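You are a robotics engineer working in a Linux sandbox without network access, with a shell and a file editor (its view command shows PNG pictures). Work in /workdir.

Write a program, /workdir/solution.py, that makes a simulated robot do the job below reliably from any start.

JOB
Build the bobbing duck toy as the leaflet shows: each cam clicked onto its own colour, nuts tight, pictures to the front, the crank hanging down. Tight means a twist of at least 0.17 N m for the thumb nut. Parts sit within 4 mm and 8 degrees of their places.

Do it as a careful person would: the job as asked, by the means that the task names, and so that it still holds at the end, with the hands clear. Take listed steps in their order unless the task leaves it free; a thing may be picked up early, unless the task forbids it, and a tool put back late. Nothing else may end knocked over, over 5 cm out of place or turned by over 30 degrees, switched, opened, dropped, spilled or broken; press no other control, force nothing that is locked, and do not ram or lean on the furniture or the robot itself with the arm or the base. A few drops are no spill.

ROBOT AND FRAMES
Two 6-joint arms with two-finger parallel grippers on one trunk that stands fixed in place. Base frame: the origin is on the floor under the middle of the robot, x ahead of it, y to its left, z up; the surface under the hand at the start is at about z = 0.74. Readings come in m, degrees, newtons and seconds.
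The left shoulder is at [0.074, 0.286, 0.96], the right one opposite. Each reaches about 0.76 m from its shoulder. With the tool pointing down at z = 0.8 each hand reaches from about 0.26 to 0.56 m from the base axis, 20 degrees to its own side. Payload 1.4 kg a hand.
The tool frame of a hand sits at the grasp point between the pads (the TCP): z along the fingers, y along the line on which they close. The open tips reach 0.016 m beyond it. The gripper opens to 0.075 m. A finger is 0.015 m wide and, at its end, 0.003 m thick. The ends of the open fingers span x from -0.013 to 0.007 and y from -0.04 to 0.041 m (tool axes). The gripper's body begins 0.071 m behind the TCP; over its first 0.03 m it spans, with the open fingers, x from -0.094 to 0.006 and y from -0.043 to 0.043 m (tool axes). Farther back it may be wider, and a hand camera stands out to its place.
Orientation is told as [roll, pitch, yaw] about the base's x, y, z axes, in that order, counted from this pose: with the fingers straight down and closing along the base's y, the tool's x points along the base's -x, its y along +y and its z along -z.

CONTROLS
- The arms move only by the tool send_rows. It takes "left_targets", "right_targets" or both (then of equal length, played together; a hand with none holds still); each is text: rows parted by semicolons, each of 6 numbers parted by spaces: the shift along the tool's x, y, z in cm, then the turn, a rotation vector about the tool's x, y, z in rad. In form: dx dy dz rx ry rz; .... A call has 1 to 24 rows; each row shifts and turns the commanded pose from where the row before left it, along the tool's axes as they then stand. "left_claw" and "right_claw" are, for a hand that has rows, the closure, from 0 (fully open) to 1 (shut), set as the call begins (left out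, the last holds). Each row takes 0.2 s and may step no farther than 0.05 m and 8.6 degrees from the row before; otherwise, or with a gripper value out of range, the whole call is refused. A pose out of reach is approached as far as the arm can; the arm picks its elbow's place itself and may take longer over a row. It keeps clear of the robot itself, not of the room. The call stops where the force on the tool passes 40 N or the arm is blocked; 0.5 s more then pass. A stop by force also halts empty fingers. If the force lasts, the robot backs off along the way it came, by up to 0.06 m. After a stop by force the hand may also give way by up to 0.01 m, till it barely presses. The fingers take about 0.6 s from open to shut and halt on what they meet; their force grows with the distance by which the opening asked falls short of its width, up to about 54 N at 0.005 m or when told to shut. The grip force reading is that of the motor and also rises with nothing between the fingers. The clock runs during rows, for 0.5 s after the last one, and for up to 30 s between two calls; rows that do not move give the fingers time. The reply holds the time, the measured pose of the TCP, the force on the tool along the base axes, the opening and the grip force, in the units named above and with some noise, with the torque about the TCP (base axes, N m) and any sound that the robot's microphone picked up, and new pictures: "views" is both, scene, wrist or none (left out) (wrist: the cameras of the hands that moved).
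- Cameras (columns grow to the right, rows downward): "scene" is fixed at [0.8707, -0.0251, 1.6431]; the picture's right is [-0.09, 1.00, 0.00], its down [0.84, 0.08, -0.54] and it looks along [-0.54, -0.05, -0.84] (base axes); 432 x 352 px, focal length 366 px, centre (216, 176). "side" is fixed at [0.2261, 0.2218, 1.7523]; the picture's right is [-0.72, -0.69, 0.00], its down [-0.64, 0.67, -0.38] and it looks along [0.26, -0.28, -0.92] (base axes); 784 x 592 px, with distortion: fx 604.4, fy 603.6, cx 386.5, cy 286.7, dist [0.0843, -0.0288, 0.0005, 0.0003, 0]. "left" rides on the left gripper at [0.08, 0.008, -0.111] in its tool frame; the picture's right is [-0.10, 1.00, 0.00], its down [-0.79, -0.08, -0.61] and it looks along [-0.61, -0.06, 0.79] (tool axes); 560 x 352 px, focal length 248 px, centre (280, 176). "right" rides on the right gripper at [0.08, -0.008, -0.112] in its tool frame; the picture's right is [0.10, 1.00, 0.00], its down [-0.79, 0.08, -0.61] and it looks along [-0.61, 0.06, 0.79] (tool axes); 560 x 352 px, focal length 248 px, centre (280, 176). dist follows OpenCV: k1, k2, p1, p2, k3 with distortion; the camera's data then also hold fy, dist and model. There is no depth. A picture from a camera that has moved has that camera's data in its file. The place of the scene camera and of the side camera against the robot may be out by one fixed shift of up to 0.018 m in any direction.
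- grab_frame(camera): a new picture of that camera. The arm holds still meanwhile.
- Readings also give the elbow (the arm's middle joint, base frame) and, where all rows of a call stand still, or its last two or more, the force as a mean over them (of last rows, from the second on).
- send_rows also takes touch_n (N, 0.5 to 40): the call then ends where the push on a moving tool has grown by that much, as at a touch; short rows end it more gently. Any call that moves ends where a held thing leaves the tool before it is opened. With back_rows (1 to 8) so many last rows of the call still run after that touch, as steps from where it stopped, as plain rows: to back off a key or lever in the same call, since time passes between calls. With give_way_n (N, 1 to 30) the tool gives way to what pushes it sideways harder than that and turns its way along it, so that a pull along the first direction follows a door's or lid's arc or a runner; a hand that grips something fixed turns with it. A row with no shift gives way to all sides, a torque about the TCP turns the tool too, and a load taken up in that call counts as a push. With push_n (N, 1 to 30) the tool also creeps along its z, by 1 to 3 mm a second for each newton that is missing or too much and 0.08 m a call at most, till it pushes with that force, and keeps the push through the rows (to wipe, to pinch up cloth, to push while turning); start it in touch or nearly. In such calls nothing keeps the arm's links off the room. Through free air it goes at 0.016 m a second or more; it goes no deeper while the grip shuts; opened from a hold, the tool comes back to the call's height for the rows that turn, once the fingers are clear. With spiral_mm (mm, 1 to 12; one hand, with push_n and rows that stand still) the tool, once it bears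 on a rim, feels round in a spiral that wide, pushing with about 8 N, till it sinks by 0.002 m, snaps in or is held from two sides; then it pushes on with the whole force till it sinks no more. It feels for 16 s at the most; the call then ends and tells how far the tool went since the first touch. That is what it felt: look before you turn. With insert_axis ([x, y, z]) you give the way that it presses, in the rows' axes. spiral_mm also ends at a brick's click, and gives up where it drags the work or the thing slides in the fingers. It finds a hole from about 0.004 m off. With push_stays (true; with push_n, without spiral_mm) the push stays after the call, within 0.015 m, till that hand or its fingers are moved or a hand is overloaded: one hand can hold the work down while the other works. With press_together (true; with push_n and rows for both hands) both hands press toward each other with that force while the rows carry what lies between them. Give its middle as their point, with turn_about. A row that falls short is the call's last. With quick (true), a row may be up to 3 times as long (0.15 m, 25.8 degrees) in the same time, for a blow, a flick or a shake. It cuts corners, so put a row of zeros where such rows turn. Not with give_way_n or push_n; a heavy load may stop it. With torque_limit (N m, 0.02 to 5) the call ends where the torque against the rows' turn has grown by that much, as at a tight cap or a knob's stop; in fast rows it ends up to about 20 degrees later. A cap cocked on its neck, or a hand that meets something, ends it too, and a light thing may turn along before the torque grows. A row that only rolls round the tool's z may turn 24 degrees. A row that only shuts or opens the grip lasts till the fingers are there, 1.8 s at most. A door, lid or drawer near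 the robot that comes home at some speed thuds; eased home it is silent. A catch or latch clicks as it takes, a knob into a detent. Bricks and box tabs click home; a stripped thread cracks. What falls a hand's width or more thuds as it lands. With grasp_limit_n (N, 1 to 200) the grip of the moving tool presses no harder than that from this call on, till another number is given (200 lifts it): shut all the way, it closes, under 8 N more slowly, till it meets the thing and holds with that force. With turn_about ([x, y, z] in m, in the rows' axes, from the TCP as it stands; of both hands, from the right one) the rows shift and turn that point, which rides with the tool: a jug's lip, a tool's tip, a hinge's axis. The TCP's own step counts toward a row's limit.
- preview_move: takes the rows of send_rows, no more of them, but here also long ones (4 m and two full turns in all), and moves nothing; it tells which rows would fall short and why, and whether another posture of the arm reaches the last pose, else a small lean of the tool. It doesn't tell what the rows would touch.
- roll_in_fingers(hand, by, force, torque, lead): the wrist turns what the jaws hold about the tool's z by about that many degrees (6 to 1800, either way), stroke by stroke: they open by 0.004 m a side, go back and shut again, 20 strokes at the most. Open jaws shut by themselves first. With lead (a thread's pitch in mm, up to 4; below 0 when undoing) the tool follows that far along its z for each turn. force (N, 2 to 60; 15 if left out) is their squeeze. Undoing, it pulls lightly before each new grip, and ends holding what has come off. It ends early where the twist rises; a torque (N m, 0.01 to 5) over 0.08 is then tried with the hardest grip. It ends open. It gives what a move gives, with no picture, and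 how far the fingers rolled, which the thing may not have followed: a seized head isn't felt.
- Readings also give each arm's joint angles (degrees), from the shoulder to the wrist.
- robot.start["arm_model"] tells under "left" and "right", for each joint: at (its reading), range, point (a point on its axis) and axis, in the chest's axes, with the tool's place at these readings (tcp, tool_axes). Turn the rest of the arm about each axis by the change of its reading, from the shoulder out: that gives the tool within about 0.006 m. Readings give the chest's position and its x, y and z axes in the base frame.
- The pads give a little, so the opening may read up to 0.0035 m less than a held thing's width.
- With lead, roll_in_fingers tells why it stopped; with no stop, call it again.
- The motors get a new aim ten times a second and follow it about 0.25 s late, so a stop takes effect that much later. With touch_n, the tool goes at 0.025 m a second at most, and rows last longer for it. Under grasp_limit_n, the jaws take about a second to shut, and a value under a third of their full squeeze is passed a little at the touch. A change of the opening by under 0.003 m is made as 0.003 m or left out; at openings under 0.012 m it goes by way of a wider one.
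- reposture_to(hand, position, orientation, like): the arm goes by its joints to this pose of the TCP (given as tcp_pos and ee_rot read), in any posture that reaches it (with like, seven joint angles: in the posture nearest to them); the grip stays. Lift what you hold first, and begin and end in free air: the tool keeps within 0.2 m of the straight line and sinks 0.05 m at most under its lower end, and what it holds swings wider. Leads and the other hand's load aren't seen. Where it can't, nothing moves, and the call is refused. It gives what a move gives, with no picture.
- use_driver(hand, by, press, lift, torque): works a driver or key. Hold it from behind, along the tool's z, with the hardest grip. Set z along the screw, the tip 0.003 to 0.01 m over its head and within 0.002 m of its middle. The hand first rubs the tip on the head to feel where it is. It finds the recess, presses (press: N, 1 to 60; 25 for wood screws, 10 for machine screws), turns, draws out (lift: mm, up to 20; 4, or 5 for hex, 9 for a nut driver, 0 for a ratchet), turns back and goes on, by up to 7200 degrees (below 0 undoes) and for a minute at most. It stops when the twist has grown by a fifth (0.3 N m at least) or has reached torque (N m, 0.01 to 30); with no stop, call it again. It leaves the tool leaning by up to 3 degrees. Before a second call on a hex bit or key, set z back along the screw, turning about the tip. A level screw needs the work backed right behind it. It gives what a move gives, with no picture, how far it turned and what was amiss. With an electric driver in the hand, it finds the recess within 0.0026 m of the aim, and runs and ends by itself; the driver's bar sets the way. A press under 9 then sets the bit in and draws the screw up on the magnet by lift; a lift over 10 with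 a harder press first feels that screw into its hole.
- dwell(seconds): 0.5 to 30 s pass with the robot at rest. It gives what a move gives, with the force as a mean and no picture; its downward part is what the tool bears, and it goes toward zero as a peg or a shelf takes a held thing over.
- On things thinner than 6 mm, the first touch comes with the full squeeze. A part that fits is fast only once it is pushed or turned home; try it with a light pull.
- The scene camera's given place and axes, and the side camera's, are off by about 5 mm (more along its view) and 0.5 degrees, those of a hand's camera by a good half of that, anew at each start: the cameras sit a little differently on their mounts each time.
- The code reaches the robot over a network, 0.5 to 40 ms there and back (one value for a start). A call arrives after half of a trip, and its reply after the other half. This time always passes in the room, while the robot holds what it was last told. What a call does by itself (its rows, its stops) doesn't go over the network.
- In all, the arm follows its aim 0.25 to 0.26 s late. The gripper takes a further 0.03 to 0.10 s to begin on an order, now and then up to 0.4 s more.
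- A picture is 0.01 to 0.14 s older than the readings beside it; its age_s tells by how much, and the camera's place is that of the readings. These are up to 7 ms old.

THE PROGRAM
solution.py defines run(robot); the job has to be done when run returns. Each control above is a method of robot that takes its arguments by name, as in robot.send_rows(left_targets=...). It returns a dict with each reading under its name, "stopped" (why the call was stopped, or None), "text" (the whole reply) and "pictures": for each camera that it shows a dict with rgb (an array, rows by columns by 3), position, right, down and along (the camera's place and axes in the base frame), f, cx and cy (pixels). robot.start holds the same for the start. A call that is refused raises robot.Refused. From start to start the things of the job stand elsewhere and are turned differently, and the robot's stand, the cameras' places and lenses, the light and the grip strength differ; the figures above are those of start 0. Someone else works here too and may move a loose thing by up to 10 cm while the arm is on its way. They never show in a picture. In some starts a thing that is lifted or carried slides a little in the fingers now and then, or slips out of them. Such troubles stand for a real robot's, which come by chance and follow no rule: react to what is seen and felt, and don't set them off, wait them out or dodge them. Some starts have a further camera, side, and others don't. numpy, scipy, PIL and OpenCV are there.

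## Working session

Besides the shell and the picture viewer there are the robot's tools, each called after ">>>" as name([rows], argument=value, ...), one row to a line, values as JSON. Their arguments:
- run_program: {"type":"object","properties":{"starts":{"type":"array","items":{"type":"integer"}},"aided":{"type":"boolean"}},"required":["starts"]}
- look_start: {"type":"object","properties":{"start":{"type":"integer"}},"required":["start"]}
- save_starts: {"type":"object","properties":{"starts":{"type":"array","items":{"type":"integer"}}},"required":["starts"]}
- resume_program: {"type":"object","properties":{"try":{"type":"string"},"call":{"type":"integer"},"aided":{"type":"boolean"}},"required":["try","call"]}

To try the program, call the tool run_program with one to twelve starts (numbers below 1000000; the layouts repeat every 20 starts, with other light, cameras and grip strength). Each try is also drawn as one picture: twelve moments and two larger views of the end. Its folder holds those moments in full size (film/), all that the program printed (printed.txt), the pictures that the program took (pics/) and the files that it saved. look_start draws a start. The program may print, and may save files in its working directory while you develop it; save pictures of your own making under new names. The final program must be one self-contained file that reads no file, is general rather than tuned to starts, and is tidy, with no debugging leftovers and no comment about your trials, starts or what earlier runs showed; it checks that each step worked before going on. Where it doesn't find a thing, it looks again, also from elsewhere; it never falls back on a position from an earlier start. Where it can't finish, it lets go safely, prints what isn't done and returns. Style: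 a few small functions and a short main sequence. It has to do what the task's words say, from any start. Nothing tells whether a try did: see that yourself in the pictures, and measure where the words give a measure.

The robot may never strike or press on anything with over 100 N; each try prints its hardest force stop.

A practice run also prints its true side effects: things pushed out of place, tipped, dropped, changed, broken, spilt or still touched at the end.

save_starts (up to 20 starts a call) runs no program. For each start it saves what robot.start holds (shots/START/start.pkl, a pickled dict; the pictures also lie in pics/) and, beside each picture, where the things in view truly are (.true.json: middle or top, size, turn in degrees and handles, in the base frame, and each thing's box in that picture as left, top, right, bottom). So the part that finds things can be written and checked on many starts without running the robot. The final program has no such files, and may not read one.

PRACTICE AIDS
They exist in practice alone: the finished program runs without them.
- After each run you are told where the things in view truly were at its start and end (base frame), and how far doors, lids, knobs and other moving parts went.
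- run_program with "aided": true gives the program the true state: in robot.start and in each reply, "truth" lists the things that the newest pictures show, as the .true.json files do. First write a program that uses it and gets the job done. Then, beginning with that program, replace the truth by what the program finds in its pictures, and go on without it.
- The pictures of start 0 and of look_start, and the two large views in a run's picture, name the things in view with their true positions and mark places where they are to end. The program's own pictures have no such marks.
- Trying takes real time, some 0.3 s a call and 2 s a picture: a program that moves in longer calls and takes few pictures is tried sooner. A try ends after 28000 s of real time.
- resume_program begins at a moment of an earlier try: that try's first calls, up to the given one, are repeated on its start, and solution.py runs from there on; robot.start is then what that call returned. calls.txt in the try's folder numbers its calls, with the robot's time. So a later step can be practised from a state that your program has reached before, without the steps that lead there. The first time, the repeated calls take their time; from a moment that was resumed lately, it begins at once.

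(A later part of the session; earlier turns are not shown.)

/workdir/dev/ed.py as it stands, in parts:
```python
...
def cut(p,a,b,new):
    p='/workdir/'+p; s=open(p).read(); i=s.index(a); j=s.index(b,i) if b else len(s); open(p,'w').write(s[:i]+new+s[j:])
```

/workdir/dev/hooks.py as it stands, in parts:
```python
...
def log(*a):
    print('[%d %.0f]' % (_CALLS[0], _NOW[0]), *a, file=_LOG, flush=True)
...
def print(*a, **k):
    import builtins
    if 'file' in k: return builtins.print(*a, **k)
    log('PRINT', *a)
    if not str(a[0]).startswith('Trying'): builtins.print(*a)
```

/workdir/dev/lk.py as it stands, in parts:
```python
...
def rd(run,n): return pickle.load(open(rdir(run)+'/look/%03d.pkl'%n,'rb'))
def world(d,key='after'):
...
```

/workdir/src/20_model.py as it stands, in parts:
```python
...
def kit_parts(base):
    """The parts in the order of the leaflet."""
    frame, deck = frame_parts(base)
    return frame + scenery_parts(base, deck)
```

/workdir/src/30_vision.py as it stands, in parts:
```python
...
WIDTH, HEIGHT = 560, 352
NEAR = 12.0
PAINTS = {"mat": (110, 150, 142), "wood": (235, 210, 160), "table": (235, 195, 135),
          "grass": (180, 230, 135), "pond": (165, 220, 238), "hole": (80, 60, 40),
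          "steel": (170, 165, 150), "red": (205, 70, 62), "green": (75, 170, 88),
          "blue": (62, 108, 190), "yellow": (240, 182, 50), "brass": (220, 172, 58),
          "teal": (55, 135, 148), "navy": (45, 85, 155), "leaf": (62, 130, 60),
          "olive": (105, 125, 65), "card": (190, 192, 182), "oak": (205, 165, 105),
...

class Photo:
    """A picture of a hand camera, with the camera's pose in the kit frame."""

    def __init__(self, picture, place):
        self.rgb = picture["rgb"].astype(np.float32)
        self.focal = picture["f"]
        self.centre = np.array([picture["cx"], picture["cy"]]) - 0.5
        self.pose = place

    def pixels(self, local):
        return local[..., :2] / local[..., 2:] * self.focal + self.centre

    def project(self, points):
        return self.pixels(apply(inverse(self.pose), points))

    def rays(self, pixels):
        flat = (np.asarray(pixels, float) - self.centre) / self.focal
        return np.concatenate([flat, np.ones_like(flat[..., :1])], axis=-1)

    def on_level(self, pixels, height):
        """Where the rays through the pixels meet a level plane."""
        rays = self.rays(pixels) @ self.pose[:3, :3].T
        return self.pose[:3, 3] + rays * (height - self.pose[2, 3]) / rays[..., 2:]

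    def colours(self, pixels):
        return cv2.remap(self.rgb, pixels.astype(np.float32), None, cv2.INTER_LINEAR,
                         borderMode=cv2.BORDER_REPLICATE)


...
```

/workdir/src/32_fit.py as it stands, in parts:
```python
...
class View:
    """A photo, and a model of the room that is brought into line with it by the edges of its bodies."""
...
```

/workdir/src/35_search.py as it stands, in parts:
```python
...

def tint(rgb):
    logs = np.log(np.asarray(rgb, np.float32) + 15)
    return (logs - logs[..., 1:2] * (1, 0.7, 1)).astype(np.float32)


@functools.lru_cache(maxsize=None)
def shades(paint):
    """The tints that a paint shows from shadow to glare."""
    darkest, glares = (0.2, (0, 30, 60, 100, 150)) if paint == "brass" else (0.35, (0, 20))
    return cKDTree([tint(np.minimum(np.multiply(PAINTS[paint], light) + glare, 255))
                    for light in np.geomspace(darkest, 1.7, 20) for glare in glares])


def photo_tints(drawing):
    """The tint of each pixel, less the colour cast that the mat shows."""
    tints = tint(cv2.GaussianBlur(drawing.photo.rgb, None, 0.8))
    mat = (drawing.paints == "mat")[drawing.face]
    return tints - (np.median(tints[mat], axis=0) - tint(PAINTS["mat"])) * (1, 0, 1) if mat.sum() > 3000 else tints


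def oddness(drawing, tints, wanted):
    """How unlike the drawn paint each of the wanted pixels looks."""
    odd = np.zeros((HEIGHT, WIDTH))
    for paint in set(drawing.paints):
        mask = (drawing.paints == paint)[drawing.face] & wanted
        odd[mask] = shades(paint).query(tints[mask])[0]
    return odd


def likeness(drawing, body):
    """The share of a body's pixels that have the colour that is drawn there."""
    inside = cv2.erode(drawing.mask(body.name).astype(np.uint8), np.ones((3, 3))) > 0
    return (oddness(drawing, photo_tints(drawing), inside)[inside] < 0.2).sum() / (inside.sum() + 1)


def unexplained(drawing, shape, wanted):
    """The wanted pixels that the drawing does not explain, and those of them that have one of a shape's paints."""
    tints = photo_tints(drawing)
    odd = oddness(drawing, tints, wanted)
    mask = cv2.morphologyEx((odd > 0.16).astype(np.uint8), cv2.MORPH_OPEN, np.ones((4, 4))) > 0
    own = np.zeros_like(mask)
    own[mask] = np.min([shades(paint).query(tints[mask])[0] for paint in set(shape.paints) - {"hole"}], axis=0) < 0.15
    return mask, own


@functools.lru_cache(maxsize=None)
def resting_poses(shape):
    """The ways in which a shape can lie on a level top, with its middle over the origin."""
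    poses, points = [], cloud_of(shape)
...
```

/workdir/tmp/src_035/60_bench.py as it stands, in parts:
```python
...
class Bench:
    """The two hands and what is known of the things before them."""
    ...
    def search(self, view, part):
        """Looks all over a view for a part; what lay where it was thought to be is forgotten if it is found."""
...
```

```bash
cd /workdir; cat src/70_handling.py src/75_fastening.py src/90_main.py; cat dev/hooks.py
```

```text
# ------------------------------------------------------------------ handling

HOVER, HOME = 2.5, 1.8
PECKS = [turn(Z, angle)[:2, 0] * radius for radius, angles in (
    (0, (0, 0, 0)), (0.8, (90, 270, 0, 180)), (0, (0, 0)), (1.5, (45, 225, 135, 315)), (2.2, (90, 270, 0, 180))) for angle in angles]
SLACK = {"deck": covariance((0.5, 0.5, 0.1), (0.05, 0.2, 0.3)), "nut": covariance((0.5, 0.5, 1.5), (1, 1, 5)),
         "rod": about(pose(28 * Z), covariance((0.3, 0.3, 0.3), (2, 2, 3)))}
ENTRIES = {"shaft": 8, "cam": 6.5}
PUSHES = {"cam": (3, 6), "nut": (4,), "deck": (4, 8), "shaft": (4, 8), "rod": (4, 8), "frog": (1, 4)}


def approach(bench, hand, target, watch, gap):
    """Comes to within a gap of a target, which may shift with each look."""
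    way = bench.come_near(hand, target())
    length = np.linalg.norm(way)
    watch(bench.look(hand))
    if np.linalg.norm(hand.miss(shifted(target(), way), PAD)[0][:2]) > 2.5:
        hand.line(shifted(target(), way))
    for left in [length / 2] * int(length > 50) + [min(gap, length)]:
        hand.line(shifted(target(), way * left / max(length, 1)), 8)
        watch(bench.look(hand))


def take(bench, part, plan):
    hand = plan.hand

    def watch(view):
        if not bench.confirm(view, part):
            if not bench.search(view, part):
                part.lose()
            raise Trouble(f"the {part.name} is not where it was")

    hand.set_opening(opening_for(plan.width))
    approach(bench, hand, lambda: part.pose @ plan.approach, watch, 5)
    hand.line(part.pose @ plan.approach, 3)
    hand.settle(part.pose @ plan.approach, within=1.1, tries=3)
    hand.set_opening(0)
    if not max(plan.width - 4.5, 0.3) < hand.width < plan.width + 2:
        hand.set_opening(opening_for(plan.width))
        raise Trouble(f"the {part.name} was missed")
    hand.hold(part, plan.grasp)
    hand.heard = ""
    part.mounted = False
    hand.line(shifted(hand.tool(), 22 * Z), 5)


def press(hand, place, force, rocking=(0, 0, 0)):
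    """Pushes the held part on its way into a place, and tells how far it still has to go."""
    part, tip = hand.held, inverse(hand.grasp)[:3, 3]
    way = -place.body.pose[:3, 2]
    target = shifted(nudged(part.pose, np.r_[0, 0, 0, np.radians(rocking)]), way * np.clip(place.height(part), 0, 8))
    hand.push(target @ hand.grasp, force * way, tip)
    return place.height(part)


def tilted_seat(bench, hand, place):
    """A cam's seat as the cam comes at it: tilted, so that one foot finds the side of the seat first."""
    for tilt in np.array([10, -10, -16, 16, 22, 28, 0]) * (-1 if bench.shaft_angle(place.body) > -8 else 1):
        offset = pose(rotation=turn(Y, tilt)) @ pose(-(0.5 * np.sign(tilt) + 0.087 * tilt) * X)
        seat = Place(Body("seat", None, place.body.pose @ offset), place.offset, place.depth)
        if hand.leeway(seat.pose(place.depth + HOVER) @ hand.grasp) > 0:
            break
    return seat


def hook_on(hand, seat, place, aside):
    """Lowers a tilted cam until both feet are past the top of its seat, and rights it."""
    hand.line(seat.pose(place.depth - 9.4, aside) @ hand.grasp, 0.8)
    if seat.height(hand.held) > place.depth - 4:
        return False
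    hand.line(place.pose(place.depth - 12.4, aside) @ hand.grasp, 1.2)
    return True


def slide_in(hand, place, aside):
    """Lowers the held part from over its place, and pushes it home if it has entered."""
    part = hand.held
    entered = max(place.depth - ENTRIES.get(part.kind, 2.5), HOME)
    if place.height(part) > entered:
        hand.line(place.pose(entered - 3, aside) @ hand.grasp, 3)
    if place.height(part) > entered and press(hand, place, 2) > entered:
        return False
    height, before = place.height(part), np.inf
    while height > HOME and before - height > 4:
        hand.line(place.pose(max(height - 14, -3), aside) @ hand.grasp, 3)
        height, before = place.height(part), height
    for force in PUSHES.get(part.kind, (8, 15, 22)):
        for rocking in ((0, 0, 0), (0, 1.5, 0), (0, -1.5, 0), (1.5, 0, 0), (-1.5, 0, 0)):
            if press(hand, place, force, rocking) < HOME:
                return True
    return False


def put(bench, hand, place):
    """Brings the held part to a place and into it, feeling round for the way in."""
    onto_shaft = hand.held.kind == "cam" and place.depth > 0

    def watch(view):
        if onto_shaft:
            bench.find_shaft(view, place.body)
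        elif isinstance(place.body, Part):
            bench.confirm(view, place.body, SLACK[place.body.kind])

    def entry():
        return tilted_seat(bench, hand, place) if onto_shaft else place

    def over(aside=(0, 0)):
        return entry().pose(place.depth + HOVER + 0.6 * onto_shaft, aside) @ hand.grasp

    approach(bench, hand, over, watch, 1)
    for peck in PECKS:
        aside = peck * ((0.2, 0.6) if onto_shaft else 1)
        hand.settle(over(aside), inverse(hand.grasp)[:3, 3])
        if (not onto_shaft or hook_on(hand, entry(), place, aside)) and slide_in(hand, place, aside):
            return
        hand.line(shifted(hand.tool(), hand.held.pose[:3, 2] * (place.depth + HOVER + 1.5 - place.height(hand.held))), 3)
        watch(bench.look(hand))
    raise Trouble(f"the {hand.held.name} does not go in")


def let_go(bench, hand):
    """Opens the fingers and draws back."""
    hand.relax()
    hand.held = None
    hand.set_opening(hand.width + 1 + PARTING)
    hand.line(bench.way_out(hand, hand.tool(), bench.relief()), 6)
# ----------------------------------------------------------------- fastening

SNUG, TIGHT = 0.2, 0.34
FREE_RUN = 360 * (THREAD - 1)


def snap_on(bench, hand, place):
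    """Turns the crank down by the held cam, and presses the cam until it clicks."""
    cam = hand.held
    bench.turn_shaft(place.body, 0)
    hand.line(place.pose(min(place.height(cam), 0)) @ hand.grasp, 3)
    for force in (14, 19, 24, 29, 34):
        if "snap" not in hand.heard:
            press(hand, place, force)
    if "snap" not in hand.heard:
        hand.line(place.pose(place.depth + 6) @ hand.grasp, 3)
        if place.height(cam) > 3:
            raise Trouble(f"the {cam.name} did not click")
    hand.grasp = inverse(place.pose()) @ hand.tool()


def on_nut(bench, nut, heading):
    """The hand's pose on a nut: it leans so that the wrist stays over the stud."""
    nut.pose = bench.base.pose @ nut.goal @ pose(max(THREAD - nut.turned / 360, 0) * Z)
    return nut.pose @ pose(11 * Z, turn(Z, heading) @ turn(Y, -15) @ POINTING_DOWN) @ pose(-PAD)


def sweep(bench, hand, nut):
    """The longest clockwise run of headings through which a hand can turn a nut, from one pair of flats to another."""
    runs = itertools.groupby(range(270, -270, -5), lambda heading: hand.leeway(on_nut(bench, nut, heading)) > 1)
    longest = max((list(headings) for reached, headings in runs if reached), key=len, default=[0])
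    return longest[:(len(longest) - 1) // 6 * 6 + 1]


def stroke(bench, hand, nut, headings):
    """Turns the gripped nut, in ever shorter steps as it comes down; true once it is tight."""
    stiff = 0
    while headings:
        count = 1 if stiff else 3 if nut.turned > FREE_RUN else 14
        steps, headings = headings[:count], headings[count:]
        nut.turned += 5 * len(steps)
        hand.follow([hand.joints_at(on_nut(bench, nut, heading)) for heading in steps], 7 if count > 3 else 14)
        stiff = (stiff + 1) * (hand.twist > SNUG)
        if stiff > 1 and hand.twist > TIGHT or stiff > 6:
            return True
    return False


def tighten(bench, nut):
    """Runs a nut down its stud, stroke by stroke, until it is tight. Bearing down keeps the base from turning."""
    hand = max(bench.hands, key=lambda hand: len(sweep(bench, hand, nut)))
    first, *headings = sweep(bench, hand, nut)
    hand.set_opening(opening_for(NUT_WIDTH))
    approach(bench, hand, lambda: on_nut(bench, nut, first), lambda view: None, 5)
    for _ in range(24):
        hand.settle(on_nut(bench, nut, first), within=1.1, tries=3)
        hand.set_opening(0)
        gripped = abs(hand.width - NUT_WIDTH) < 4
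        nut.tight = gripped and stroke(bench, hand, nut, headings)
        hand.relax()
        hand.set_opening(opening_for(NUT_WIDTH))
        if nut.tight or not gripped:
            break
        hand.follow([hand.joints_at(on_nut(bench, nut, heading)) for heading in [first, *headings][-4::-3]], quick=True)
        bench.look(hand)
    hand.line(bench.way_out(hand, hand.tool(), bench.relief()), 6)
    if not nut.tight:
        raise Trouble(f"the {nut.name} is not tight")


def hang_crank(bench, shaft):
    """Looks at the crank, and centres its handle between the fingers until it hangs straight down."""
    for _ in range(4):
        planner = Planner(bench, shaft, [((0, -135, -22), X, 30)])
        hanging = bench.base.pose @ shaft.goal
        ratings = planner.rate_taking(hanging)
        side, i = np.unravel_index(ratings.argmax(), ratings.shape)
        if ratings.max() == 0:
            break
        hand, grasp = bench.hands[side], planner.grasps[i]
        hand.set_opening(opening_for(planner.widths[i]))
        bench.come_near(hand, hanging @ grasp)
        bench.find_shaft(bench.look(hand), shaft)
        if abs(bench.shaft_angle(shaft)) < 3.5:
            return
        hand.line(pose(shaft.pose[:3, 3], bench.base.pose[:3, :3]) @ grasp, 4)
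        hand.settle(pose(shaft.pose[:3, 3], bench.base.pose[:3, :3]) @ grasp, within=0.6)
        for opening in (30, 21, 13):
            hand.set_opening(opening)
        bench.turn_shaft(shaft, 0)
        let_go(bench, hand)
    raise Trouble("the crank does not hang straight down")
# ------------------------------------------------------------- main sequence

SURVEY = [(x, side * y, 0) for side in (-1, 1)
          for x, y in ((-140, 270), (-50, 270), (-140, 170), (-140, 340), (-60, 350), (0, 120), (-100, 20), (10, 0), (60, 270))]
SETTLED = covariance((0.7, 0.7, 1), (2, 2, 1))
FAILURES = (Trouble, np.linalg.LinAlgError)


def views(bench, points, headings=(0,)):
    """Views of one point after another, each by the nearer hand that reaches over it."""
    for point, heading in itertools.product(points, headings):
        across = apply(bench.calibration.kit, point)[1]
        for lean, hand in itertools.product((5, 25), sorted(bench.hands, key=lambda hand: -SIDE[hand.side] * across)):
            tool = pose(point, turn(Z, heading) @ turn(Y, -lean)) @ pose((50, 0, 130), POINTING_DOWN)
            if hand.leeway(tool) > 0 and not hand.held:
                bench.come_near(hand, tool)
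                yield bench.look(hand)
                break


def find(bench, parts):
    """Looks for parts where they were last seen, and then all over the mat."""
    hints = [part.last_seen * (1, 1, 0) for part in parts if part.last_seen is not None]
    for view in itertools.chain(views(bench, hints, (0, 60, -60)), views(bench, SURVEY)):
        for part in sorted(parts, key=lambda part: part.kind == "nut"):
            if part.pose is None:
                bench.search(view, part)
        if all(part.pose is not None for part in parts):
            return True
    return False


def is_home(bench, part):
    """Whether a part sits in its place; its pose is then told by the symmetry that is turned least."""
    parent = part.parent.pose if part.kind == "cam" else bench.base.pose @ part.parent.goal
    middle = pose(cloud_of(part.shape).mean(0))
    home = parent @ part.homes()[0] @ pose(THREAD * Z * (part.kind == "nut"))
    part.pose = min((part.pose @ symmetry for symmetry in part.symmetries), key=lambda place: np.linalg.norm(difference(home, place)[3:]))
    miss = difference(home @ middle, part.pose @ middle) if part.kind != "shaft" else difference(home, part.pose) * (1, 1, 1, 1, 0, 1)
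    return np.linalg.norm(miss[:3]) < 3.5 and np.degrees(np.linalg.norm(miss[3:6 - (part.kind == "nut")])) < 7


def inspect(bench, hand, part, place):
    """Looks at a part that was let go, if need be from other sides."""
    spread = level(part, 2 * RESTING) if place.body is bench.mat else SLACK.get(part.kind, SETTLED)
    part.mounted = place.body is not bench.mat
    for view in itertools.chain([bench.look(hand)], views(bench, [part.pose[:3, 3]], (0, 60, -60))):
        if part.kind == "cam" and part.mounted:
            bench.find_shaft(view, part.parent)
        if bench.confirm(view, part, spread, level(part, DISTURBED)):
            part.mounted = part.mounted and is_home(bench, part)
            return
    part.lose()


def carry(bench, part):
    """Moves a part into its place, or to a spot from which it can be taken there."""
    if part.pose is None and not find(bench, [part]):
        raise Trouble(f"the {part.name} was not found")
    plan = Planner(bench, part).plan()
    hand, place = plan.hand, plan.place
    if not hand.held:
        take(bench, part, plan)
    put(bench, hand, place)
    if part.kind == "cam" and place.depth:
        snap_on(bench, hand, place)
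    let_go(bench, hand)
    inspect(bench, hand, part, place)


def persevere(robot, step, done, tries):
    """Repeats a step, each time from what is known by then, until it is done."""
    for _ in range(tries):
        try:
            step()
        except (*FAILURES, robot.Refused) as trouble:
            print(f"Trying again: {trouble}.")
        else:
            if done():
                return True
    return False


def get_bearings(bench):
    left, right = bench.hands
    for hand, other in ((left, right), (right, left)):
        bench.park(other)
        bench.find_kit(hand)
    find(bench, [part for part in bench.parts if part.pose is None])


def clear_hands(bench):
    for hand in bench.hands:
        if hand.held:
            set_down(bench, hand)
        bench.park(hand)


def set_down(bench, hand):
    """Lowers what a hand holds onto a free spot of the mat, however it hangs, and lets it go."""
    part, relief = hand.held, bench.relief(hand.held)
    points = apply(hand.tool(), hand.cloud())
    shifts = [np.r_[spot, 1] - np.r_[part.pose[:2, 3], points[:, 2].min()] for spot in SPOTS]
    shift = max(shifts, key=lambda shift: (hand.leeway(shifted(hand.tool(), shift)) > 0, relief.clearance(points + shift + 14 * Z)))
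    target = shifted(hand.tool(), shift)
    bench.come_near(hand, target)
    hand.line(target, 4, touch_n=8)
    let_go(bench, hand)
    part.lose()


def run(robot):
    bench = Bench(robot)
    shaft = next(part for part in bench.parts if part.kind == "shaft")
    going = persevere(robot, lambda: get_bearings(bench), lambda: True, 3)
    for part in bench.parts:
        going = going and persevere(robot, lambda: carry(bench, part), lambda: part.mounted, 10)
        if part.kind == "nut":
            going = going and persevere(robot, lambda: tighten(bench, part), lambda: part.tight, 3)
    hanging = going and persevere(robot, lambda: hang_crank(bench, shaft), lambda: True, 2)
    persevere(robot, lambda: clear_hands(bench), lambda: True, 3)
    undone = [part.name for part in bench.parts if not part.mounted or part.kind == "nut" and not part.tight] + ["the hanging crank"] * (not hanging)
    print("Not done: " + ", ".join(undone) if undone else "The toy is built.")
# ---- development harness (not part of the final program)
import sys, os, time, pickle, traceback
np.set_printoptions(precision=2, suppress=True, linewidth=200)
_LOG = None; _N = [0]; _T0 = time.time(); _BENCH = [None]; _CALLS = [0]; _NOW = [0.0]
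def log(*a):
    print('[%d %.0f]' % (_CALLS[0], _NOW[0]), *a, file=_LOG, flush=True)
def p6(m): return '(%.1f %.1f %.1f | %.1f %.1f %.1f)' % (*m[:3, 3], *np.degrees(rotvec(m)))
def d6(a, b):
    r = b[:3, :3] @ a[:3, :3].T
    return '(%.1f %.1f %.1f | %.1f %.1f %.1f)' % (*(b[:3, 3] - a[:3, 3]), *np.degrees(rotvec(r)))
def _save(view):
    d = view.record; d.update(after={b.name: b.pose for b in view.bodies if b.pose is not None and not b.name.startswith(('finger', 'palm'))}, camera_after=view.photo.pose)
    os.makedirs('look', exist_ok=True); pickle.dump(d, open('look/%03d.pkl' % d['n'], 'wb'))
_orient = Bench.orient
def _logged_orient(self, hand, photo, lost=False):
    before = hand.tool(); base = self.base.pose; t = time.process_time(); _N[0] += 1; n = _N[0]
    record = dict(n=n, f=photo.focal, call=_CALLS[0], kit=self.calibration.kit, rgb=photo.rgb.astype(np.uint8), camera=photo.pose, side=hand.side, width=hand.width, mount=hand.mount, joints=hand.joints,
                  poses={b.name: b.pose for b in self.bodies()}, held=hand.held and hand.held.name, grasp=hand.first_grasp, spread=self.calibration.tool_spread(hand.side, hand.joints), mounted=[p.name for p in self.mounted()], subjects=[])
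    try: view = _orient(self, hand, photo, lost)
    except Trouble:
        os.makedirs('look', exist_ok=True); pickle.dump(dict(record, after=record['poses'], camera_after=photo.pose), open('look/%03d.pkl' % n, 'wb')); log('LOOK', n, 'BAD'); raise
    view.record = record; _save(view); moved = np.abs(difference(base, self.base.pose) * (1, 1, 1, 57, 57, 57)).max() > 0.5
    log('LOOK', n, hand.side[0], d6(before, hand.tool()), ' '.join('%.2f/%d' % (view.found[b].sum() / max(1, len(view.found[b])), len(view.found[b])) for b in (self.mat, self.racks, self.base)), 'base' + d6(base, self.base.pose) if moved else '', '%.1fs' % (time.process_time() - t) if time.process_time() - t > 1 else '')
    return view
Bench.orient = _logged_orient
_vfit = View.fit
def _logged_vfit(self, guesses, watched, least, tries=1):
    b = watched[0]; before = b.pose; ok = _vfit(self, guesses, watched, least, tries)
    if hasattr(self, 'record'):
        if not _QUIET[0]: log('   fit', b.name, 'ok' if ok else 'NO', '%.2f/%d' % (self.share(b), len(self.found[b])), d6(before, b.pose), 's%.0f' % guesses[0].surprise())
        self.record['subjects'].append((b.name,)); _save(self)
    return ok
View.fit = _logged_vfit
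_QUIET = [False]; _search = Bench.search
def _logged_search(self, view, part):
    _QUIET[0] = True; t = time.process_time(); ok = _search(self, view, part); _QUIET[0] = False; _save(view)
    log('   search', part.name, p6(part.pose) if ok else 'none', '%.1fs' % (time.process_time() - t)); return ok
Bench.search = _logged_search
_REC = []
_send = Hand.send
def _logged_send(self, aims, **options):
    before = self.joints; ok = _send(self, aims, **options); r = self.reply; s = self.side
    _REC.append(dict(call=_CALLS[0], side=s, aims=np.array(aims), before=before, joints=self.joints, force=r[s + '_ft_force'], mean=r.get(s + '_mean force'), torque=r[s + '_wrist_torque'], width=self.width, grip=r[s + '_finger_force'], ok=ok, held=self.held and self.held.name, tool=self.tool(), options=options))
    return ok
Hand.send = _logged_send
def snap(name, hand, bench=None):
    hand.send([hand.aim], views='wrist'); p = hand.reply['pictures'][hand.side]
    pickle.dump(dict(picture=p, camera=hand.tool() @ hand.mount, tool=hand.tool(), width=hand.width, grasp=hand.grasp), open(name + '.pkl', 'wb')); cv2.imwrite(name + '.png', p['rgb'][..., ::-1])
class _Robot:
    def __init__(self, robot): self._r = robot; self.start = robot.start
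    def __getattr__(self, name):
        f = getattr(self._r, name)
        if not callable(f) or isinstance(f, type): return f
        def call(*a, **k):
            r = f(*a, **k); _CALLS[0] += 1; _NOW[0] = r.get('time', _NOW[0])
            if 'out of reach' in r.get('text', ''): log('SHORT', [l for l in r['text'].split('\n') if 'out of reach' in l])
            if r.get('stopped'): log('STOPPED', name, r['stopped'])
            extra = [l for l in r.get('text', '').split('\n') if any(w in l.lower() for w in ('sound', 'heard', 'click', 'thud', 'crack'))]
            if extra: log('SOUND', extra)
            return r
        return call
def checkpoint(bench, tag):
    robots = [h.robot for h in bench.hands]; replies = [h.reply for h in bench.hands]
    for h in bench.hands: h.robot = None; h.reply = {k: v for k, v in h.reply.items() if k != 'pictures'}
    state = dict(cal=bench.calibration.__dict__, hands=[{k: (v.name if isinstance(v, Body) else v) for k, v in h.__dict__.items() if k != 'calibration'} for h in bench.hands],
                 bodies={b.name: {k: v for k, v in b.__dict__.items() if k not in ('shape', 'parent', 'goal', 'grips', 'depth', 'symmetries', 'rack')} for b in [bench.base] + bench.parts}, calls=_CALLS[0], n=_N[0])
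    os.makedirs('ck', exist_ok=True); pickle.dump(state, open('ck/%d.pkl' % _CALLS[0], 'wb'))
    for h, r, y in zip(bench.hands, robots, replies): h.robot = r; h.reply = y
    log('CHECKPOINT', tag, 'call', _CALLS[0])
def restore(robot, path):
    state = pickle.load(open(path, 'rb')); init = Hand.__init__
    Hand.__init__ = lambda self, robot, side, calibration: setattr(self, 'calibration', calibration)
    bench = Bench(robot); Hand.__init__ = init
    bench.calibration.__dict__.update(state['cal']); named = {b.name: b for b in [bench.base] + bench.parts}
    for name, d in state['bodies'].items():
        d = dict(d); d.pop('goal', None); named[name].__dict__.update(d)
    for h, d in zip(bench.hands, state['hands']):
        h.heard = ''; h.__dict__.update(d); h.robot = robot; h.held = named.get(h.held)
    _CALLS[0] = state['calls']; _N[0] = state['n']
    return bench
def part(bench, name): return next(p for p in bench.parts if p.name == name)
_main = globals().get('run')
def run(robot):
    global _LOG
    _LOG = open('log.txt', 'w')
    try: (globals().get('experiment') or _main)(_Robot(robot))
    except Exception:
        log(traceback.format_exc()); print(traceback.format_exc()[-160:])
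    pickle.dump(_REC, open('sends.pkl', 'wb'))
    log('END real %.0f cpu %.0f' % (time.time() - _T0, time.process_time()))
def _where(hand, place):
    P = inverse(place.pose()) @ hand.held.pose; return p6(P)
def _wrap(name, before=None, after=None):
    f = globals()[name]
    def g(*a, **k):
        if before: log(name, before(*a, **k))
        r = f(*a, **k)
        if after: log(name, '->', after(r, *a, **k))
        return r
    globals()[name] = g
_wrap('take', lambda b, p, pl: '%s %s w%.0f lean %.0f leeway %.0f' % (p.name, pl.hand.side, pl.width, np.degrees(np.arccos(-(p.pose @ pl.approach)[2, 2].clip(-1, 1))), pl.hand.leeway(p.pose @ pl.approach)),
      lambda r, b, p, pl: 'width %.1f/%.1f grasp off %s' % (pl.hand.held_width, pl.hand.width, p6(inverse(pl.grasp) @ pl.hand.grasp)))
_wrap('slide_in', lambda h, pl, aside: '%s from %s' % (np.round(aside, 1), _where(h, pl)), lambda r, h, pl, aside: '%s %s' % (r, _where(h, pl)))
_press = press
def press(hand, place, force, *a):
    before = _where(hand, place); r = _press(hand, place, force, *a); log('   press', force, a, before, '->', _where(hand, place), hand.reply[hand.side + '_ft_force']); return r
_find_turn = Bench.find_turn
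def _logged_find_turn(self, view, shaft):
    a = _find_turn(self, view, shaft); log('   turn %.1f' % a); return a
Bench.find_turn = _logged_find_turn
_wrap('hook_on', lambda h, seat, pl, aside: '%s tilt %.0f from %s' % (np.round(aside, 1), np.degrees(rotvec(inverse(pl.body.pose) @ seat.body.pose)[1]), _where(h, seat)), lambda r, h, seat, pl, aside: '%s %s' % (r, _where(h, pl if r else seat)))
_carry = carry
def carry(bench, p):
    _BENCH[0] = bench
    checkpoint(bench, 'carry ' + p.name)
    try: _carry(bench, p)
    except Trouble as t: log('TROUBLE', t); raise
    except Exception: log('ERROR', traceback.format_exc()); raise
    log('DONE' if p.mounted else 'NOT HOME', p.name, 'lost' if p.pose is None else p6(inverse(bench.base.pose @ p.goal) @ p.pose))
_stroke = stroke
def stroke(b, h, nut, headings):
    n = len(_REC); r = _stroke(b, h, nut, headings)
    log('stroke', h.side[0], r, 'turned', nut.turned, 'w %.1f' % h.width, ' '.join('%.2f' % x['torque'][2] for x in _REC[n:])); return r
_tighten = tighten
def tighten(bench, p):
    checkpoint(bench, 'tighten ' + p.name)
    try: _tighten(bench, p)
    except Trouble as t: log('TROUBLE', t); raise
    except Exception: log('ERROR', traceback.format_exc()); raise
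_wrap('hang_crank', lambda b, s: '', lambda r, b, s: 'angle %.1f base %s' % (b.shaft_angle(s), p6(b.base.pose)))
_wrap('put', lambda b, h, pl: '%s -> %s %s' % (h.held.name, pl.body.name, p6(pl.offset)))
def print(*a, **k):
    import builtins
    if 'file' in k: return builtins.print(*a, **k)
    log('PRINT', *a)
    if not str(a[0]).startswith('Trying'): builtins.print(*a)
```

```bash
cd /workdir; cp -r src tmp/src_036; cat dev/t25.py; cat dev/lib.py dev/ed.py dev/lk.py; cat dev/feas.py dev/t7.py; cat dev/sm.py dev/lg.sh
```

```text
from lk import *
from scipy.optimize import minimize
rows=pickle.load(open('/workdir/tmp/colours.pkl','rb'))
paints=['mat','wood','table','grass','pond','red','green','blue','yellow','brass','olive','teal','navy','leaf','card','oak']
def tint2(rgb):
    rgb=np.asarray(rgb,np.float32); m=rgb.mean(-1)+30
    return np.stack([(rgb[...,0]-rgb[...,1])/m,0.2*np.log(m),0.75*(rgb[...,2]-(rgb[...,0]+rgb[...,1])/2)/m],-1)
def tree(T,c,paint,lo):
    glares=(0,30,60,100,150) if paint=='brass' else (0,20)
    return cKDTree(T([np.minimum(np.multiply(c,l)+g,255) for l in np.geomspace(lo,2.0,30) for g in glares]))
def obs(T,p,ref):
    R=[r for r in rows if r[4]==p]; C=T(np.array([r[6] for r in R])); M=np.array([r[7] for r in R]); ok=~np.isnan(M[:,0])
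    C[ok]-=(T(M[ok])-T(ref))*(1,0,1); return C
M=np.nanmedian([r[7] for r in rows],0); print('mat',M)
new={}
for p in paints:
    old=shades(p).query(obs(tint,p,PAINTS['mat']))[0]
    lo=0.35 if p=='mat' else 0.12
    C=obs(tint2,p,PAINTS['mat'])[::1 if p!='wood' else 5]; c0=np.array(PAINTS[p],float)
    f=lambda x:np.mean(np.minimum(tree(tint2,c0*np.exp([x[0],0,x[1]]),p,lo).query(C)[0],.3)**3)
    x=minimize(f,[0,0],method='Nelder-Mead',options=dict(initial_simplex=[[0,0],[.1,0],[0,.2]],xatol=.01,fatol=1e-7)).x; c=c0*np.exp([x[0],0,x[1]]); c=c*min(1,c0.max()/c.max()); new[p]=c.round()
    d=tree(tint2,c,p,lo).query(C)[0]
    print(p,PAINTS[p],'old',np.percentile(old,[50,90,99]).round(2),'new',c.round(),np.percentile(d,[50,90,99]).round(2))
for p in ['red','green','blue','yellow','brass','olive','teal','navy','leaf','card','oak','wood','pond']:
    C=obs(tint2,p,PAINTS['mat']); C0=obs(tint,p,PAINTS['mat'])
    print(p,'to mat old',np.percentile(shades('mat').query(C0)[0],[5,25]).round(2),'new',np.percentile(tree(tint2,new['mat'],'mat',.35).query(C)[0],[5,25]).round(2),'to table',np.percentile(tree(tint2,new['table'],'table',.35).query(C)[0],[5,25]).round(2),'mat to it',np.percentile(tree(tint2,new[p],p,.12).query(obs(tint2,'mat',PAINTS['mat']))[0],[5,50]).round(2))
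import glob,sys,pickle,time
sys.path.insert(0,'/workdir/dev')
def load(upto='99'):
    g={}
    for f in sorted(glob.glob('/workdir/src/*.py')):
        if f.split('/')[-1][:2]<=upto: exec(compile(open(f).read(),f,'exec'),g)
    return g
def bench_at(G,run,call):
    """the bench of a checkpoint, with no robot"""
    r,_,s=str(run).partition(':'); d=sorted(glob.glob('/workdir/runs/%03d_start%s'%(int(r),s or '*')))[0]
    state=pickle.load(open('%s/ck/%d.pkl'%(d,call),'rb')); Hand=G['Hand']; init=Hand.__init__
    Hand.__init__=lambda self,robot,side,calibration: setattr(self,'calibration',calibration)
    b=G['Bench'](None); Hand.__init__=init
    b.calibration.__dict__.update(state['cal']); named={x.name:x for x in [b.base]+b.parts}
    for name,v in state['bodies'].items():
        if name in named: named[name].__dict__.update(v)
    for h,v in zip(b.hands,state['hands']): h.__dict__.update(v); h.held=named.get(h.held)
    return b,named
def sub(p,a,b,n=1):
    p='/workdir/'+p; s=open(p).read(); assert s.count(a)>=1,(p,a); assert n!=1 or s.count(a)==1,(p,a,s.count(a)); open(p,'w').write(s.replace(a,b))
def cut(p,a,b,new):
    p='/workdir/'+p; s=open(p).read(); i=s.index(a); j=s.index(b,i) if b else len(s); open(p,'w').write(s[:i]+new+s[j:])
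"""lk.py RUN N [x0 y0 x1 y1 scale] : zoom of a look with the fitted model's edge points"""
from lib import *; from view import *; import glob
G=load(); globals().update(G)
np.set_printoptions(precision=2,suppress=True,linewidth=200)
def rdir(run):
    r,_,s=str(run).partition(':'); return sorted(glob.glob('/workdir/runs/%03d_start%s'%(int(r),s or '*')))[0]
def rd(run,n): return pickle.load(open(rdir(run)+'/look/%03d.pkl'%n,'rb'))
def world(d,key='after'):
    base=Body('base',base_shape()); B={p.name:p for p in kit_parts(base)}
    B['mat']=Body('mat',Shape().box(np.mean(MAT_X),0,np.ptp(MAT_X),np.ptp(MAT_Y),-3,0,'mat')); B['racks']=Body('racks',racks_shape()); B['base']=base
    for k,b in B.items(): b.pose=d[key].get(k)
    B={k:b for k,b in B.items() if b.pose is not None}
    ph=Photo(dict(rgb=d['rgb'],f=d.get('f',248.),cx=280,cy=176),d['camera_after' if key=='after' else 'camera']); tool=ph.pose@inverse(d['mount'])
    B['palm']=Body('palm',PALM,tool)
    for s,sh in FINGERS.items(): B['finger %d'%s]=Body('finger %d'%s,sh,tool@pose(s*d['width']/2*Y))
    return ph,B
def show(ph,B,box,s,names=None,gamma=1,dots=True):
    im=zoom(ph.rgb,*box,s,0,gamma)
    if dots:
        D=Drawing(ph,list(B.values()))
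        for k,b in B.items():
            if names and k not in names or k in('mat','palm'): continue
            e=Edges(D,b,3,2.5)
            if len(e.points):
                for p,ok in zip(e.pixels,e.found()): cv2.circle(im,tuple(int(v) for v in np.round(((p+.5-box[:2])*s-.5)*8)),8,(255,0,255) if ok else (0,0,255),-1,cv2.LINE_AA,3)
    return im
def box_of(ph,body,pad=12):
    p=ph.project(apply(body.pose,body.shape.corners)); lo=np.maximum(p.min(0)-pad,0); hi=np.minimum(p.max(0)+pad,(560,352)); return tuple(int(v) for v in (*lo,*hi))
if __name__=='__main__':
    ims=[]
    for a in sys.argv[2].split(','):
        d=rd(sys.argv[1],int(a)); ph,B=world(d)
        if len(sys.argv)>5: box=tuple(map(int,sys.argv[3:7])); s=float(sys.argv[7])
        else: box=box_of(ph,B[sys.argv[3] if len(sys.argv)>3 else d['subjects'][0][0]],16); s=min(500/(box[2]-box[0]),500/(box[3]-box[1]))
        ims+=[show(ph,B,box,s)] if ',' in sys.argv[2] else [show(ph,B,box,s,dots=False),show(ph,B,box,s)]
    cv2.imwrite('/workdir/tmp/a.png',grid(ims,min(len(ims),3)))
from lib import *
G=load('79'); globals().update(G)
np.set_printoptions(precision=1,suppress=True,linewidth=200)
def bench(c,seed=None):
    init=Hand.__init__
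    def fake(self,robot,side,cal): self.side,self.calibration,self.held,self.sag=side,cal,None,0
    Hand.__init__=fake; b=Bench(None); Hand.__init__=init
    cal=b.calibration; cal.kit=pose((*c,749)); B={p.name:p for p in b.parts}
    if seed is not None:
        step=np.random.default_rng(seed).multivariate_normal(np.zeros(28),cal.spread)
        for name,columns in cal.columns.items():
            cal.offsets[name]=cal.offsets[name]+step[columns[:6]]; cal.footings[name]=nudged(cal.footings[name],step[columns[6:]])
    for c,y in(('red',-335),('blue',-270),('green',-205)): B[c+' cam'].pose=pose((50,y,CAMS[c][2]-CAMS[c][1]))
    B['left nut'].pose=pose((-135,-225,0)); B['right nut'].pose=pose((-135,-305,0))
    for c,p in zip(SEATS,((-35,-201),(-55,-273),(-35,-345))): B[c+" cam's duck"].pose=pose((*p,0))
    return b,B
centres=[(359,-110),(359,-60),(359,90),(409,-60),(409,40),(459,-60),(459,-10)]
def describe(b,p,pl):
    h=pl.hand; t0,t1=p.pose@pl.approach,pl.place.pose()@pl.grasp; R=b.relief(p)
    return '%s%s w%2d t%2d L%2d/%2d c%d/%d'%(h.side[0],'*' if pl.place.body is b.mat else ' ',pl.width,np.degrees(np.arccos(-t0[2,2].clip(-1,1))),min(99,h.leeway(t0)),h.leeway(shifted(t1,(pl.place.depth+8)*Z)),min(9,R.clearance(apply(t0,gripper_cloud(round(opening_for(pl.width)))))),min(9,R.clearance(apply(t1,gripper_cloud(round(min(75,pl.width+6)))))))
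if __name__=='__main__':
    print(centres); W=[bench(c) for c in centres]
    for k in range(len(W[0][0].parts)):
        out=[]; t=time.time()
        for b,B in W:
            p=b.parts[k]
            if len(sys.argv)<2 or p.kind in sys.argv[1:]:
                try: out.append(describe(b,p,Planner(b,p).plan()))
                except (Trouble,ValueError): out.append('none'.ljust(23))
            p.pose=p.goal; p.mounted=True
        if out: print('%-12s'%p.name[:12].replace("cam's",''),'|'.join(out),'%.0fs'%(time.time()-t),flush=True)
from feas import *
for c in centres[::2]:
  out=[]
  for yaw in range(0,360,45):
    b,B=bench(c)
    for p in b.parts[:3]: p.pose=p.goal; p.mounted=True
    p=B['red cam']; rest=resting_poses(p.shape); p.pose=pose((50,-335,0),turn(Z,yaw))@rest[1]; t=time.time(); s=''
    try:
        for k in range(5):
            pl=Planner(b,p).plan(); s+=pl.hand.side[0]+'%d'%np.degrees(np.arccos(-(p.pose@pl.grasp)[2,2].clip(-1,1)))
            if pl.place.body is not b.mat: break
            p.pose=pl.place.pose(); s+='(%d,%d)%s '%(*p.pose[:2,3],'U' if p.pose[2,2]>.9 else 'L')
    except Trouble: s+='none'
    print(c,yaw,len(rest),s,'%.0fs'%(time.time()-t),flush=True)
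"""sm.py RUN [starts]: compact summary"""
import sys,glob,re
for d in sorted(glob.glob('/workdir/runs/%03d_start*'%int(sys.argv[1])),key=lambda d:int(d.split('start')[1])):
    if len(sys.argv)>2 and d.split('start')[1] not in sys.argv[2:]: continue
    out=[];pecks=0;last=None;n=0
    for l in open(d+'/log.txt'):
        m=re.match(r'\[(\d+) (\d+)\] (.*)',l)
        if not m: continue
        c,t,x=m.groups()
        if x.startswith('hook_on [') or x.startswith('slide_in [') and 'cam' not in cur.split()[-1:]: pecks+=1
        if x.startswith('CHECKPOINT'): cur=x.split(' call')[0]
        s=None
        if x.startswith('DONE'): s=''.join(w[:4] if i else w[0] for i,w in enumerate(x[5:].split(' (')[0].replace("cam's ",'').split()))+'%d'%pecks; pecks=0
        elif x.startswith('NOT HOME'): s='\n  [%s] %s p%d'%(c,x,pecks); pecks=0
        elif x.startswith(('TROUBLE','ERROR')): s='\n  [%s] %s p%d'%(c,x.replace('TROUBLE ','!'),pecks); pecks=0
        elif x.startswith('END'): s='\n  t=%s %s'%(t,x)
        elif x.startswith('SOUND') and 'snap' not in x: s='<%s>'%x[15:-2]
        elif x.startswith('STOPPED'): s='<stop@%s>'%c
        if s and s.split('] ')[-1]==last and s.startswith('\n'): out.append('+')
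        elif s: out.append(s); last=s.split('] ')[-1]
    print('==',d.split('/')[-1],*out)
#!/bin/bash
# lg.sh RUN START FROM TO [exclude-regex]
awk -F'[][ ]' -v a=$3 -v b=$4 '$2>=a && $2<=b' /workdir/runs/$(printf %03d $1)_start$2/log.txt | grep -v "${5:-CHECKPOINT\|PRINT}" | sed 's/-0\.0\b/0/g; s/\b0\.0\b/0/g; s/  */ /g' | cut -c1-${W:-150}
```

```bash
cd /workdir; cat > tmp/e1.py <<'EOF'
import sys; sys.path.insert(0,'/workdir/dev')
from ed import *
cut('src/30_vision.py','PAINTS = {','\n\n\nclass Photo','''PAINTS = {"mat": (110, 150, 142), "wood": (235, 203, 133), "table": (216, 195, 150),
          "grass": (169, 230, 135), "pond": (129, 195, 238), "hole": (80, 60, 40),
          "steel": (170, 165, 150), "red": (194, 70, 58), "green": (83, 170, 88),
          "blue": (61, 108, 175), "yellow": (240, 176, 52), "brass": (220, 172, 47),
          "teal": (52, 135, 148), "navy": (51, 85, 137), "leaf": (72, 130, 59),
          "olive": (117, 125, 42), "card": (188, 192, 172), "oak": (201, 165, 104),
          "finger": (55, 55, 58)}''')
cut('src/35_search.py','def tint(rgb):','def photo_tints','''def tint(rgb):
    """Redness, brightness and blueness."""
    red, green, blue = np.moveaxis(np.asarray(rgb, np.float32), -1, 0)
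    level = (red + green + blue) / 3 + 30
    return np.stack([(red - green) / level, 0.2 * np.log(level), 0.75 * (blue - (red + green) / 2) / level], axis=-1)


@functools.lru_cache(maxsize=None)
def shades(*paints):
    """The tints that paints show from shadow to glare."""
    return cKDTree([tint(np.minimum(np.multiply(PAINTS[paint], light) + glare, 255)) for paint in paints
                    for light in np.geomspace(0.35 if paint in ("mat", "table") else 0.12, 2, 30)
                    for glare in ((0, 30, 60, 100, 150) if paint == "brass" else (0, 20))])


def colouring(shape):
    return shades(*sorted(set(shape.paints) - {"hole"}))


''')
cut('src/35_search.py','def oddness(','@functools.lru_cache(maxsize=None)\ndef resting','''def likeness(drawing, body):
    """The share of a body's pixels that have one of its paints."""
    inside = cv2.erode(drawing.mask(body.name).astype(np.uint8), np.ones((3, 3))) > 0
    return (colouring(body.shape).query(photo_tints(drawing)[inside])[0] < 0.14).sum() / (inside.sum() + 1)


def unexplained(drawing, shape, wanted):
    """The wanted pixels that the drawing does not explain, and those of them that have one of a shape's paints."""
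    tints, odd = photo_tints(drawing), np.zeros((HEIGHT, WIDTH))
    for paint in set(drawing.paints):
        mask = (drawing.paints == paint)[drawing.face] & wanted
        odd[mask] = shades(paint).query(tints[mask])[0]
    mask = cv2.morphologyEx((odd > 0.11).astype(np.uint8), cv2.MORPH_OPEN, np.ones((4, 4))) > 0
    own = np.zeros_like(mask)
    own[mask] = colouring(shape).query(tints[mask])[0] < 0.11
    return mask, own


''')
EOF
python3 tmp/e1.py; ls runs | tail -30; ls dev; grep -l "search" dev/*.py; grep -h "search" runs/036_start10/log.txt | head -30
```

```text
019_start0
020_start0
021_start0
022_start12
022_start15
022_start18
022_start3
022_start8
023_start4
024_start4
025_start0
026_start0
027_start0
028_start0
029_start0
030_start0
031_start0
032_start0
033_start0
034_start0
035_start0
035_start1
035_start10
035_start7
036_start1
036_start10
036_start13
036_start16
036_start7
036_start9
__pycache__
ba.py
ba2.py
basic.py
cal1.pkl
calib0.py
calib1.py
do.py
ed.py
face.py
feas.py
fing.py
fing2.pkl
fing2.py
fing3.py
hooks.py
kin.py
lg.sh
lib.py
lk.py
parts1.pkl
parts1.py
pk.py
sm.py
sn.py
t.py
t1.py
t10.py
t11.py
t12.py
t13.py
t14.py
t15.py
t16.py
t17.py
t18.py
t19.py
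t2.py
t20.py
t21.py
t22.py
t23.py
t24.py
t25.py
t3.py
t4.py
t5.py
t6.py
t7.py
t8.py
t9.py
u.py
view.py
dev/hooks.py
dev/pk.py
[10 23]    search blue cam (50.3 -269.5 20.5 | 0.1 0.0 3.6) 0.5s
[10 23]    search green cam (49.8 -205.4 13.3 | 0.1 0.0 0.3) 0.6s
[10 23]    search red cam (77.0 -347.9 5.0 | 74.6 -60.3 -60.3) 0.6s
[10 23]    search red cam's duck (-33.2 -251.2 0.0 | 0.2 0.2 -165.5) 3.0s
[10 23]    search green cam's duck (-32.0 -184.6 1.0 | -0.1 -0.1 161.1) 2.5s
[10 23]    search blue cam's duck (-34.9 -345.3 0.0 | -0.1 -0.1 -0.4) 2.0s
[10 23]    search left nut (-135.1 -305.2 -0.0 | 0.0 0.0 0.1) 1.1s
[10 23]    search right nut (-135.1 -225.1 -0.0 | 0.0 -0.0 0.0) 0.8s
[168 291]    search red cam (50.0 -335.0 8.4 | -0.0 -0.0 -0.1) 0.6s
[475 773]    search right nut (-149.4 -291.4 -0.0 | 0.0 -0.0 9.0) 0.8s
[909 1428]    search red cam's duck none 0.7s
[911 1433]    search red cam's duck none 0.1s
[913 1438]    search red cam's duck none 1.3s
[916 1447]    search red cam's duck none 0.8s
[918 1453]    search red cam's duck none 0.1s
[920 1456]    search red cam's duck none 0.1s
[922 1460]    search red cam's duck none 0.9s
[924 1465]    search red cam's duck none 0.1s
[926 1469]    search red cam's duck none 0.1s
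[928 1473]    search red cam's duck none 0.1s
[930 1477]    search red cam's duck none 0.9s
[932 1481]    search red cam's duck none 0.1s
[934 1486]    search red cam's duck none 0.1s
[937 1494]    search red cam's duck none 0.1s
[939 1498]    search red cam's duck none 0.1s
[941 1502]    search red cam's duck none 1.8s
[943 1508]    search red cam's duck none 0.1s
[945 1511]    search red cam's duck none 0.1s
[947 1515]    search red cam's duck none 0.1s
[950 1526]    search red cam's duck none 0.1s
```

```bash
cd /workdir; cat > dev/t26.py <<'EOF'
"""search on stored looks"""
from lk import *
import re
def p6(m): return '(%.0f %.0f %.0f|%s %.0f)' % (*m[:3, 3], 'U' if m[2,2]>.9 else 'L', np.degrees(np.arctan2(m[1,0],m[0,0])))
def test(run,n,names=None):
    d=rd(run,n); ph,B=world(d)
    loose=[k for k in [p.name for p in kit_parts(B['base']) if p.rack is None] if k not in d['mounted']]
    parts={p.name:p for p in kit_parts(B['base'])}
    names=names or loose
    bodies=[b for k,b in B.items() if k not in names]
    view=View(ph,bodies); out=[]; t=time.time()
    for k in sorted(names,key=lambda k:'nut' in k):
        p=parts[k]; p.pose=None
        ok=Bench.search(None,view,p)
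        out.append('%s %s'%(k[:1]+k.split()[-1][:3],p6(p.pose)+'%.2f'%likeness(view.drawing,p) if ok else '-'))
    print(run,n,' '.join(out),'%.0fs'%(time.time()-t),flush=True)
if __name__=='__main__':
  for d in sorted(glob.glob('/workdir/runs/03[56]_start*')):
    run=d.split('/')[-1].replace('_start',':'); n=None
    for l in open(d+'/log.txt'):
        m=re.search(r'LOOK (\d+)',l)
        if m: n=int(m.group(1))
        if 'search' in l: break
    test(run,n)
EOF
python3 dev/t26.py; python3 dev/lk.py 36:10 3 0 0 560 352 1.5
```

```text
035:0 3 bcam (51 -270 20|U 0)0.99 gcam (50 -205 13|U 0)1.00 rcam - rduc (-36 -345 1|U 0)0.96 gduc (-36 -202 1|U 1)0.94 bduc (-44 -254 1|U -112)1.00 lnut (-135 -305 -0|U 21)0.99 rnut (-135 -225 -0|U -0)0.98 12s
035:1 3 bcam (51 -270 20|U -0)0.99 gcam (51 -205 12|U 180)1.00 rcam (50 -335 8|U 176)0.99 rduc (-47 -332 0|U 98)0.99 gduc (-21 -271 1|U -115)1.00 bduc (-42 -217 -0|U -22)0.98 lnut (-135 -305 -0|U 21)0.98 rnut (-135 -225 -0|U 0)0.98 12s
035:10 3 bcam (51 -270 20|U 1)0.99 gcam (51 -205 13|U -0)1.00 rcam - rduc (-33 -251 0|U -166)0.98 gduc (-32 -184 0|U 161)0.99 bduc (-35 -345 0|U 0)0.97 lnut (-135 -305 -0|U 0)0.99 rnut (-135 -225 1|U 21)0.99 10s
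035:7 3 bcam (51 -269 20|U 4)0.98 gcam (52 -205 12|U 1)1.00 rcam - rduc (-50 -192 1|U 24)0.98 gduc (-28 -260 1|U 1)0.99 bduc (-35 -345 0|U 0)0.97 lnut (-135 -225 -0|U 21)0.99 rnut (-135 -305 -0|U 8)0.99 11s
036:1 3 bcam (53 -269 21|U 4)0.99 gcam (50 -205 13|U 1)1.00 rcam (51 -335 8|U 175)0.97 rduc (-21 -271 1|U -115)0.99 gduc (-47 -332 0|U 98)1.00 bduc (-42 -218 1|U -22)0.98 lnut (-135 -305 -0|U 21)0.98 rnut (-135 -225 -0|U -0)0.98 12s
036:10 3 bcam (51 -269 20|U 4)0.99 gcam (50 -205 13|U 0)1.00 rcam (51 -335 8|U 1)0.98 rduc (-33 -251 0|U -167)0.98 gduc (-32 -185 1|U 162)0.99 bduc (-36 -345 1|U 0)0.98 lnut (-135 -305 1|U 0)0.99 rnut (-135 -225 -0|U 21)0.98 11s
036:13 3 bcam (50 -270 21|U 0)1.00 gcam (51 -205 13|U 0)1.00 rcam (50 -334 9|U 176)0.99 rduc (-73 -290 0|U -45)0.89 gduc (-36 -202 1|U 0)0.75 bduc (-35 -345 0|U 0)0.88 lnut (-135 -305 -0|U 8)0.99 rnut (-135 -225 -0|U 8)0.98 14s
036:16 3 bcam (50 -270 21|U -0)0.99 gcam (52 -205 12|U 180)1.00 rcam (50 -335 8|U -1)1.00 rduc (-35 -345 0|U 0)0.83 gduc (-35 -201 0|U 2)0.83 bduc (-35 -285 1|U 129)0.95 lnut (-135 -305 -0|U 8)1.00 rnut (-135 -225 -0|U 21)1.00 12s
036:7 3 bcam (49 -270 21|U 0)0.99 gcam (51 -205 12|U 180)1.00 rcam - rduc (-27 -260 0|U -0)0.99 gduc (-50 -192 0|U 24)0.98 bduc (-35 -345 0|U 1)0.97 lnut (-135 -305 -0|U -0)1.00 rnut (-135 -225 -0|U 0)1.00 12s
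036:9 3 bcam (51 -269 20|U 4)0.99 gcam (52 -205 12|U 0)1.00 rcam (51 -335 8|U -2)0.99 rduc (-55 -273 0|U 1)0.90 gduc (-35 -201 0|U 1)0.87 bduc (-35 -345 0|U -0)0.95 lnut (-121 -293 -0|U 10)0.98 rnut (-135 -225 -0|U 21)0.99 12s
```

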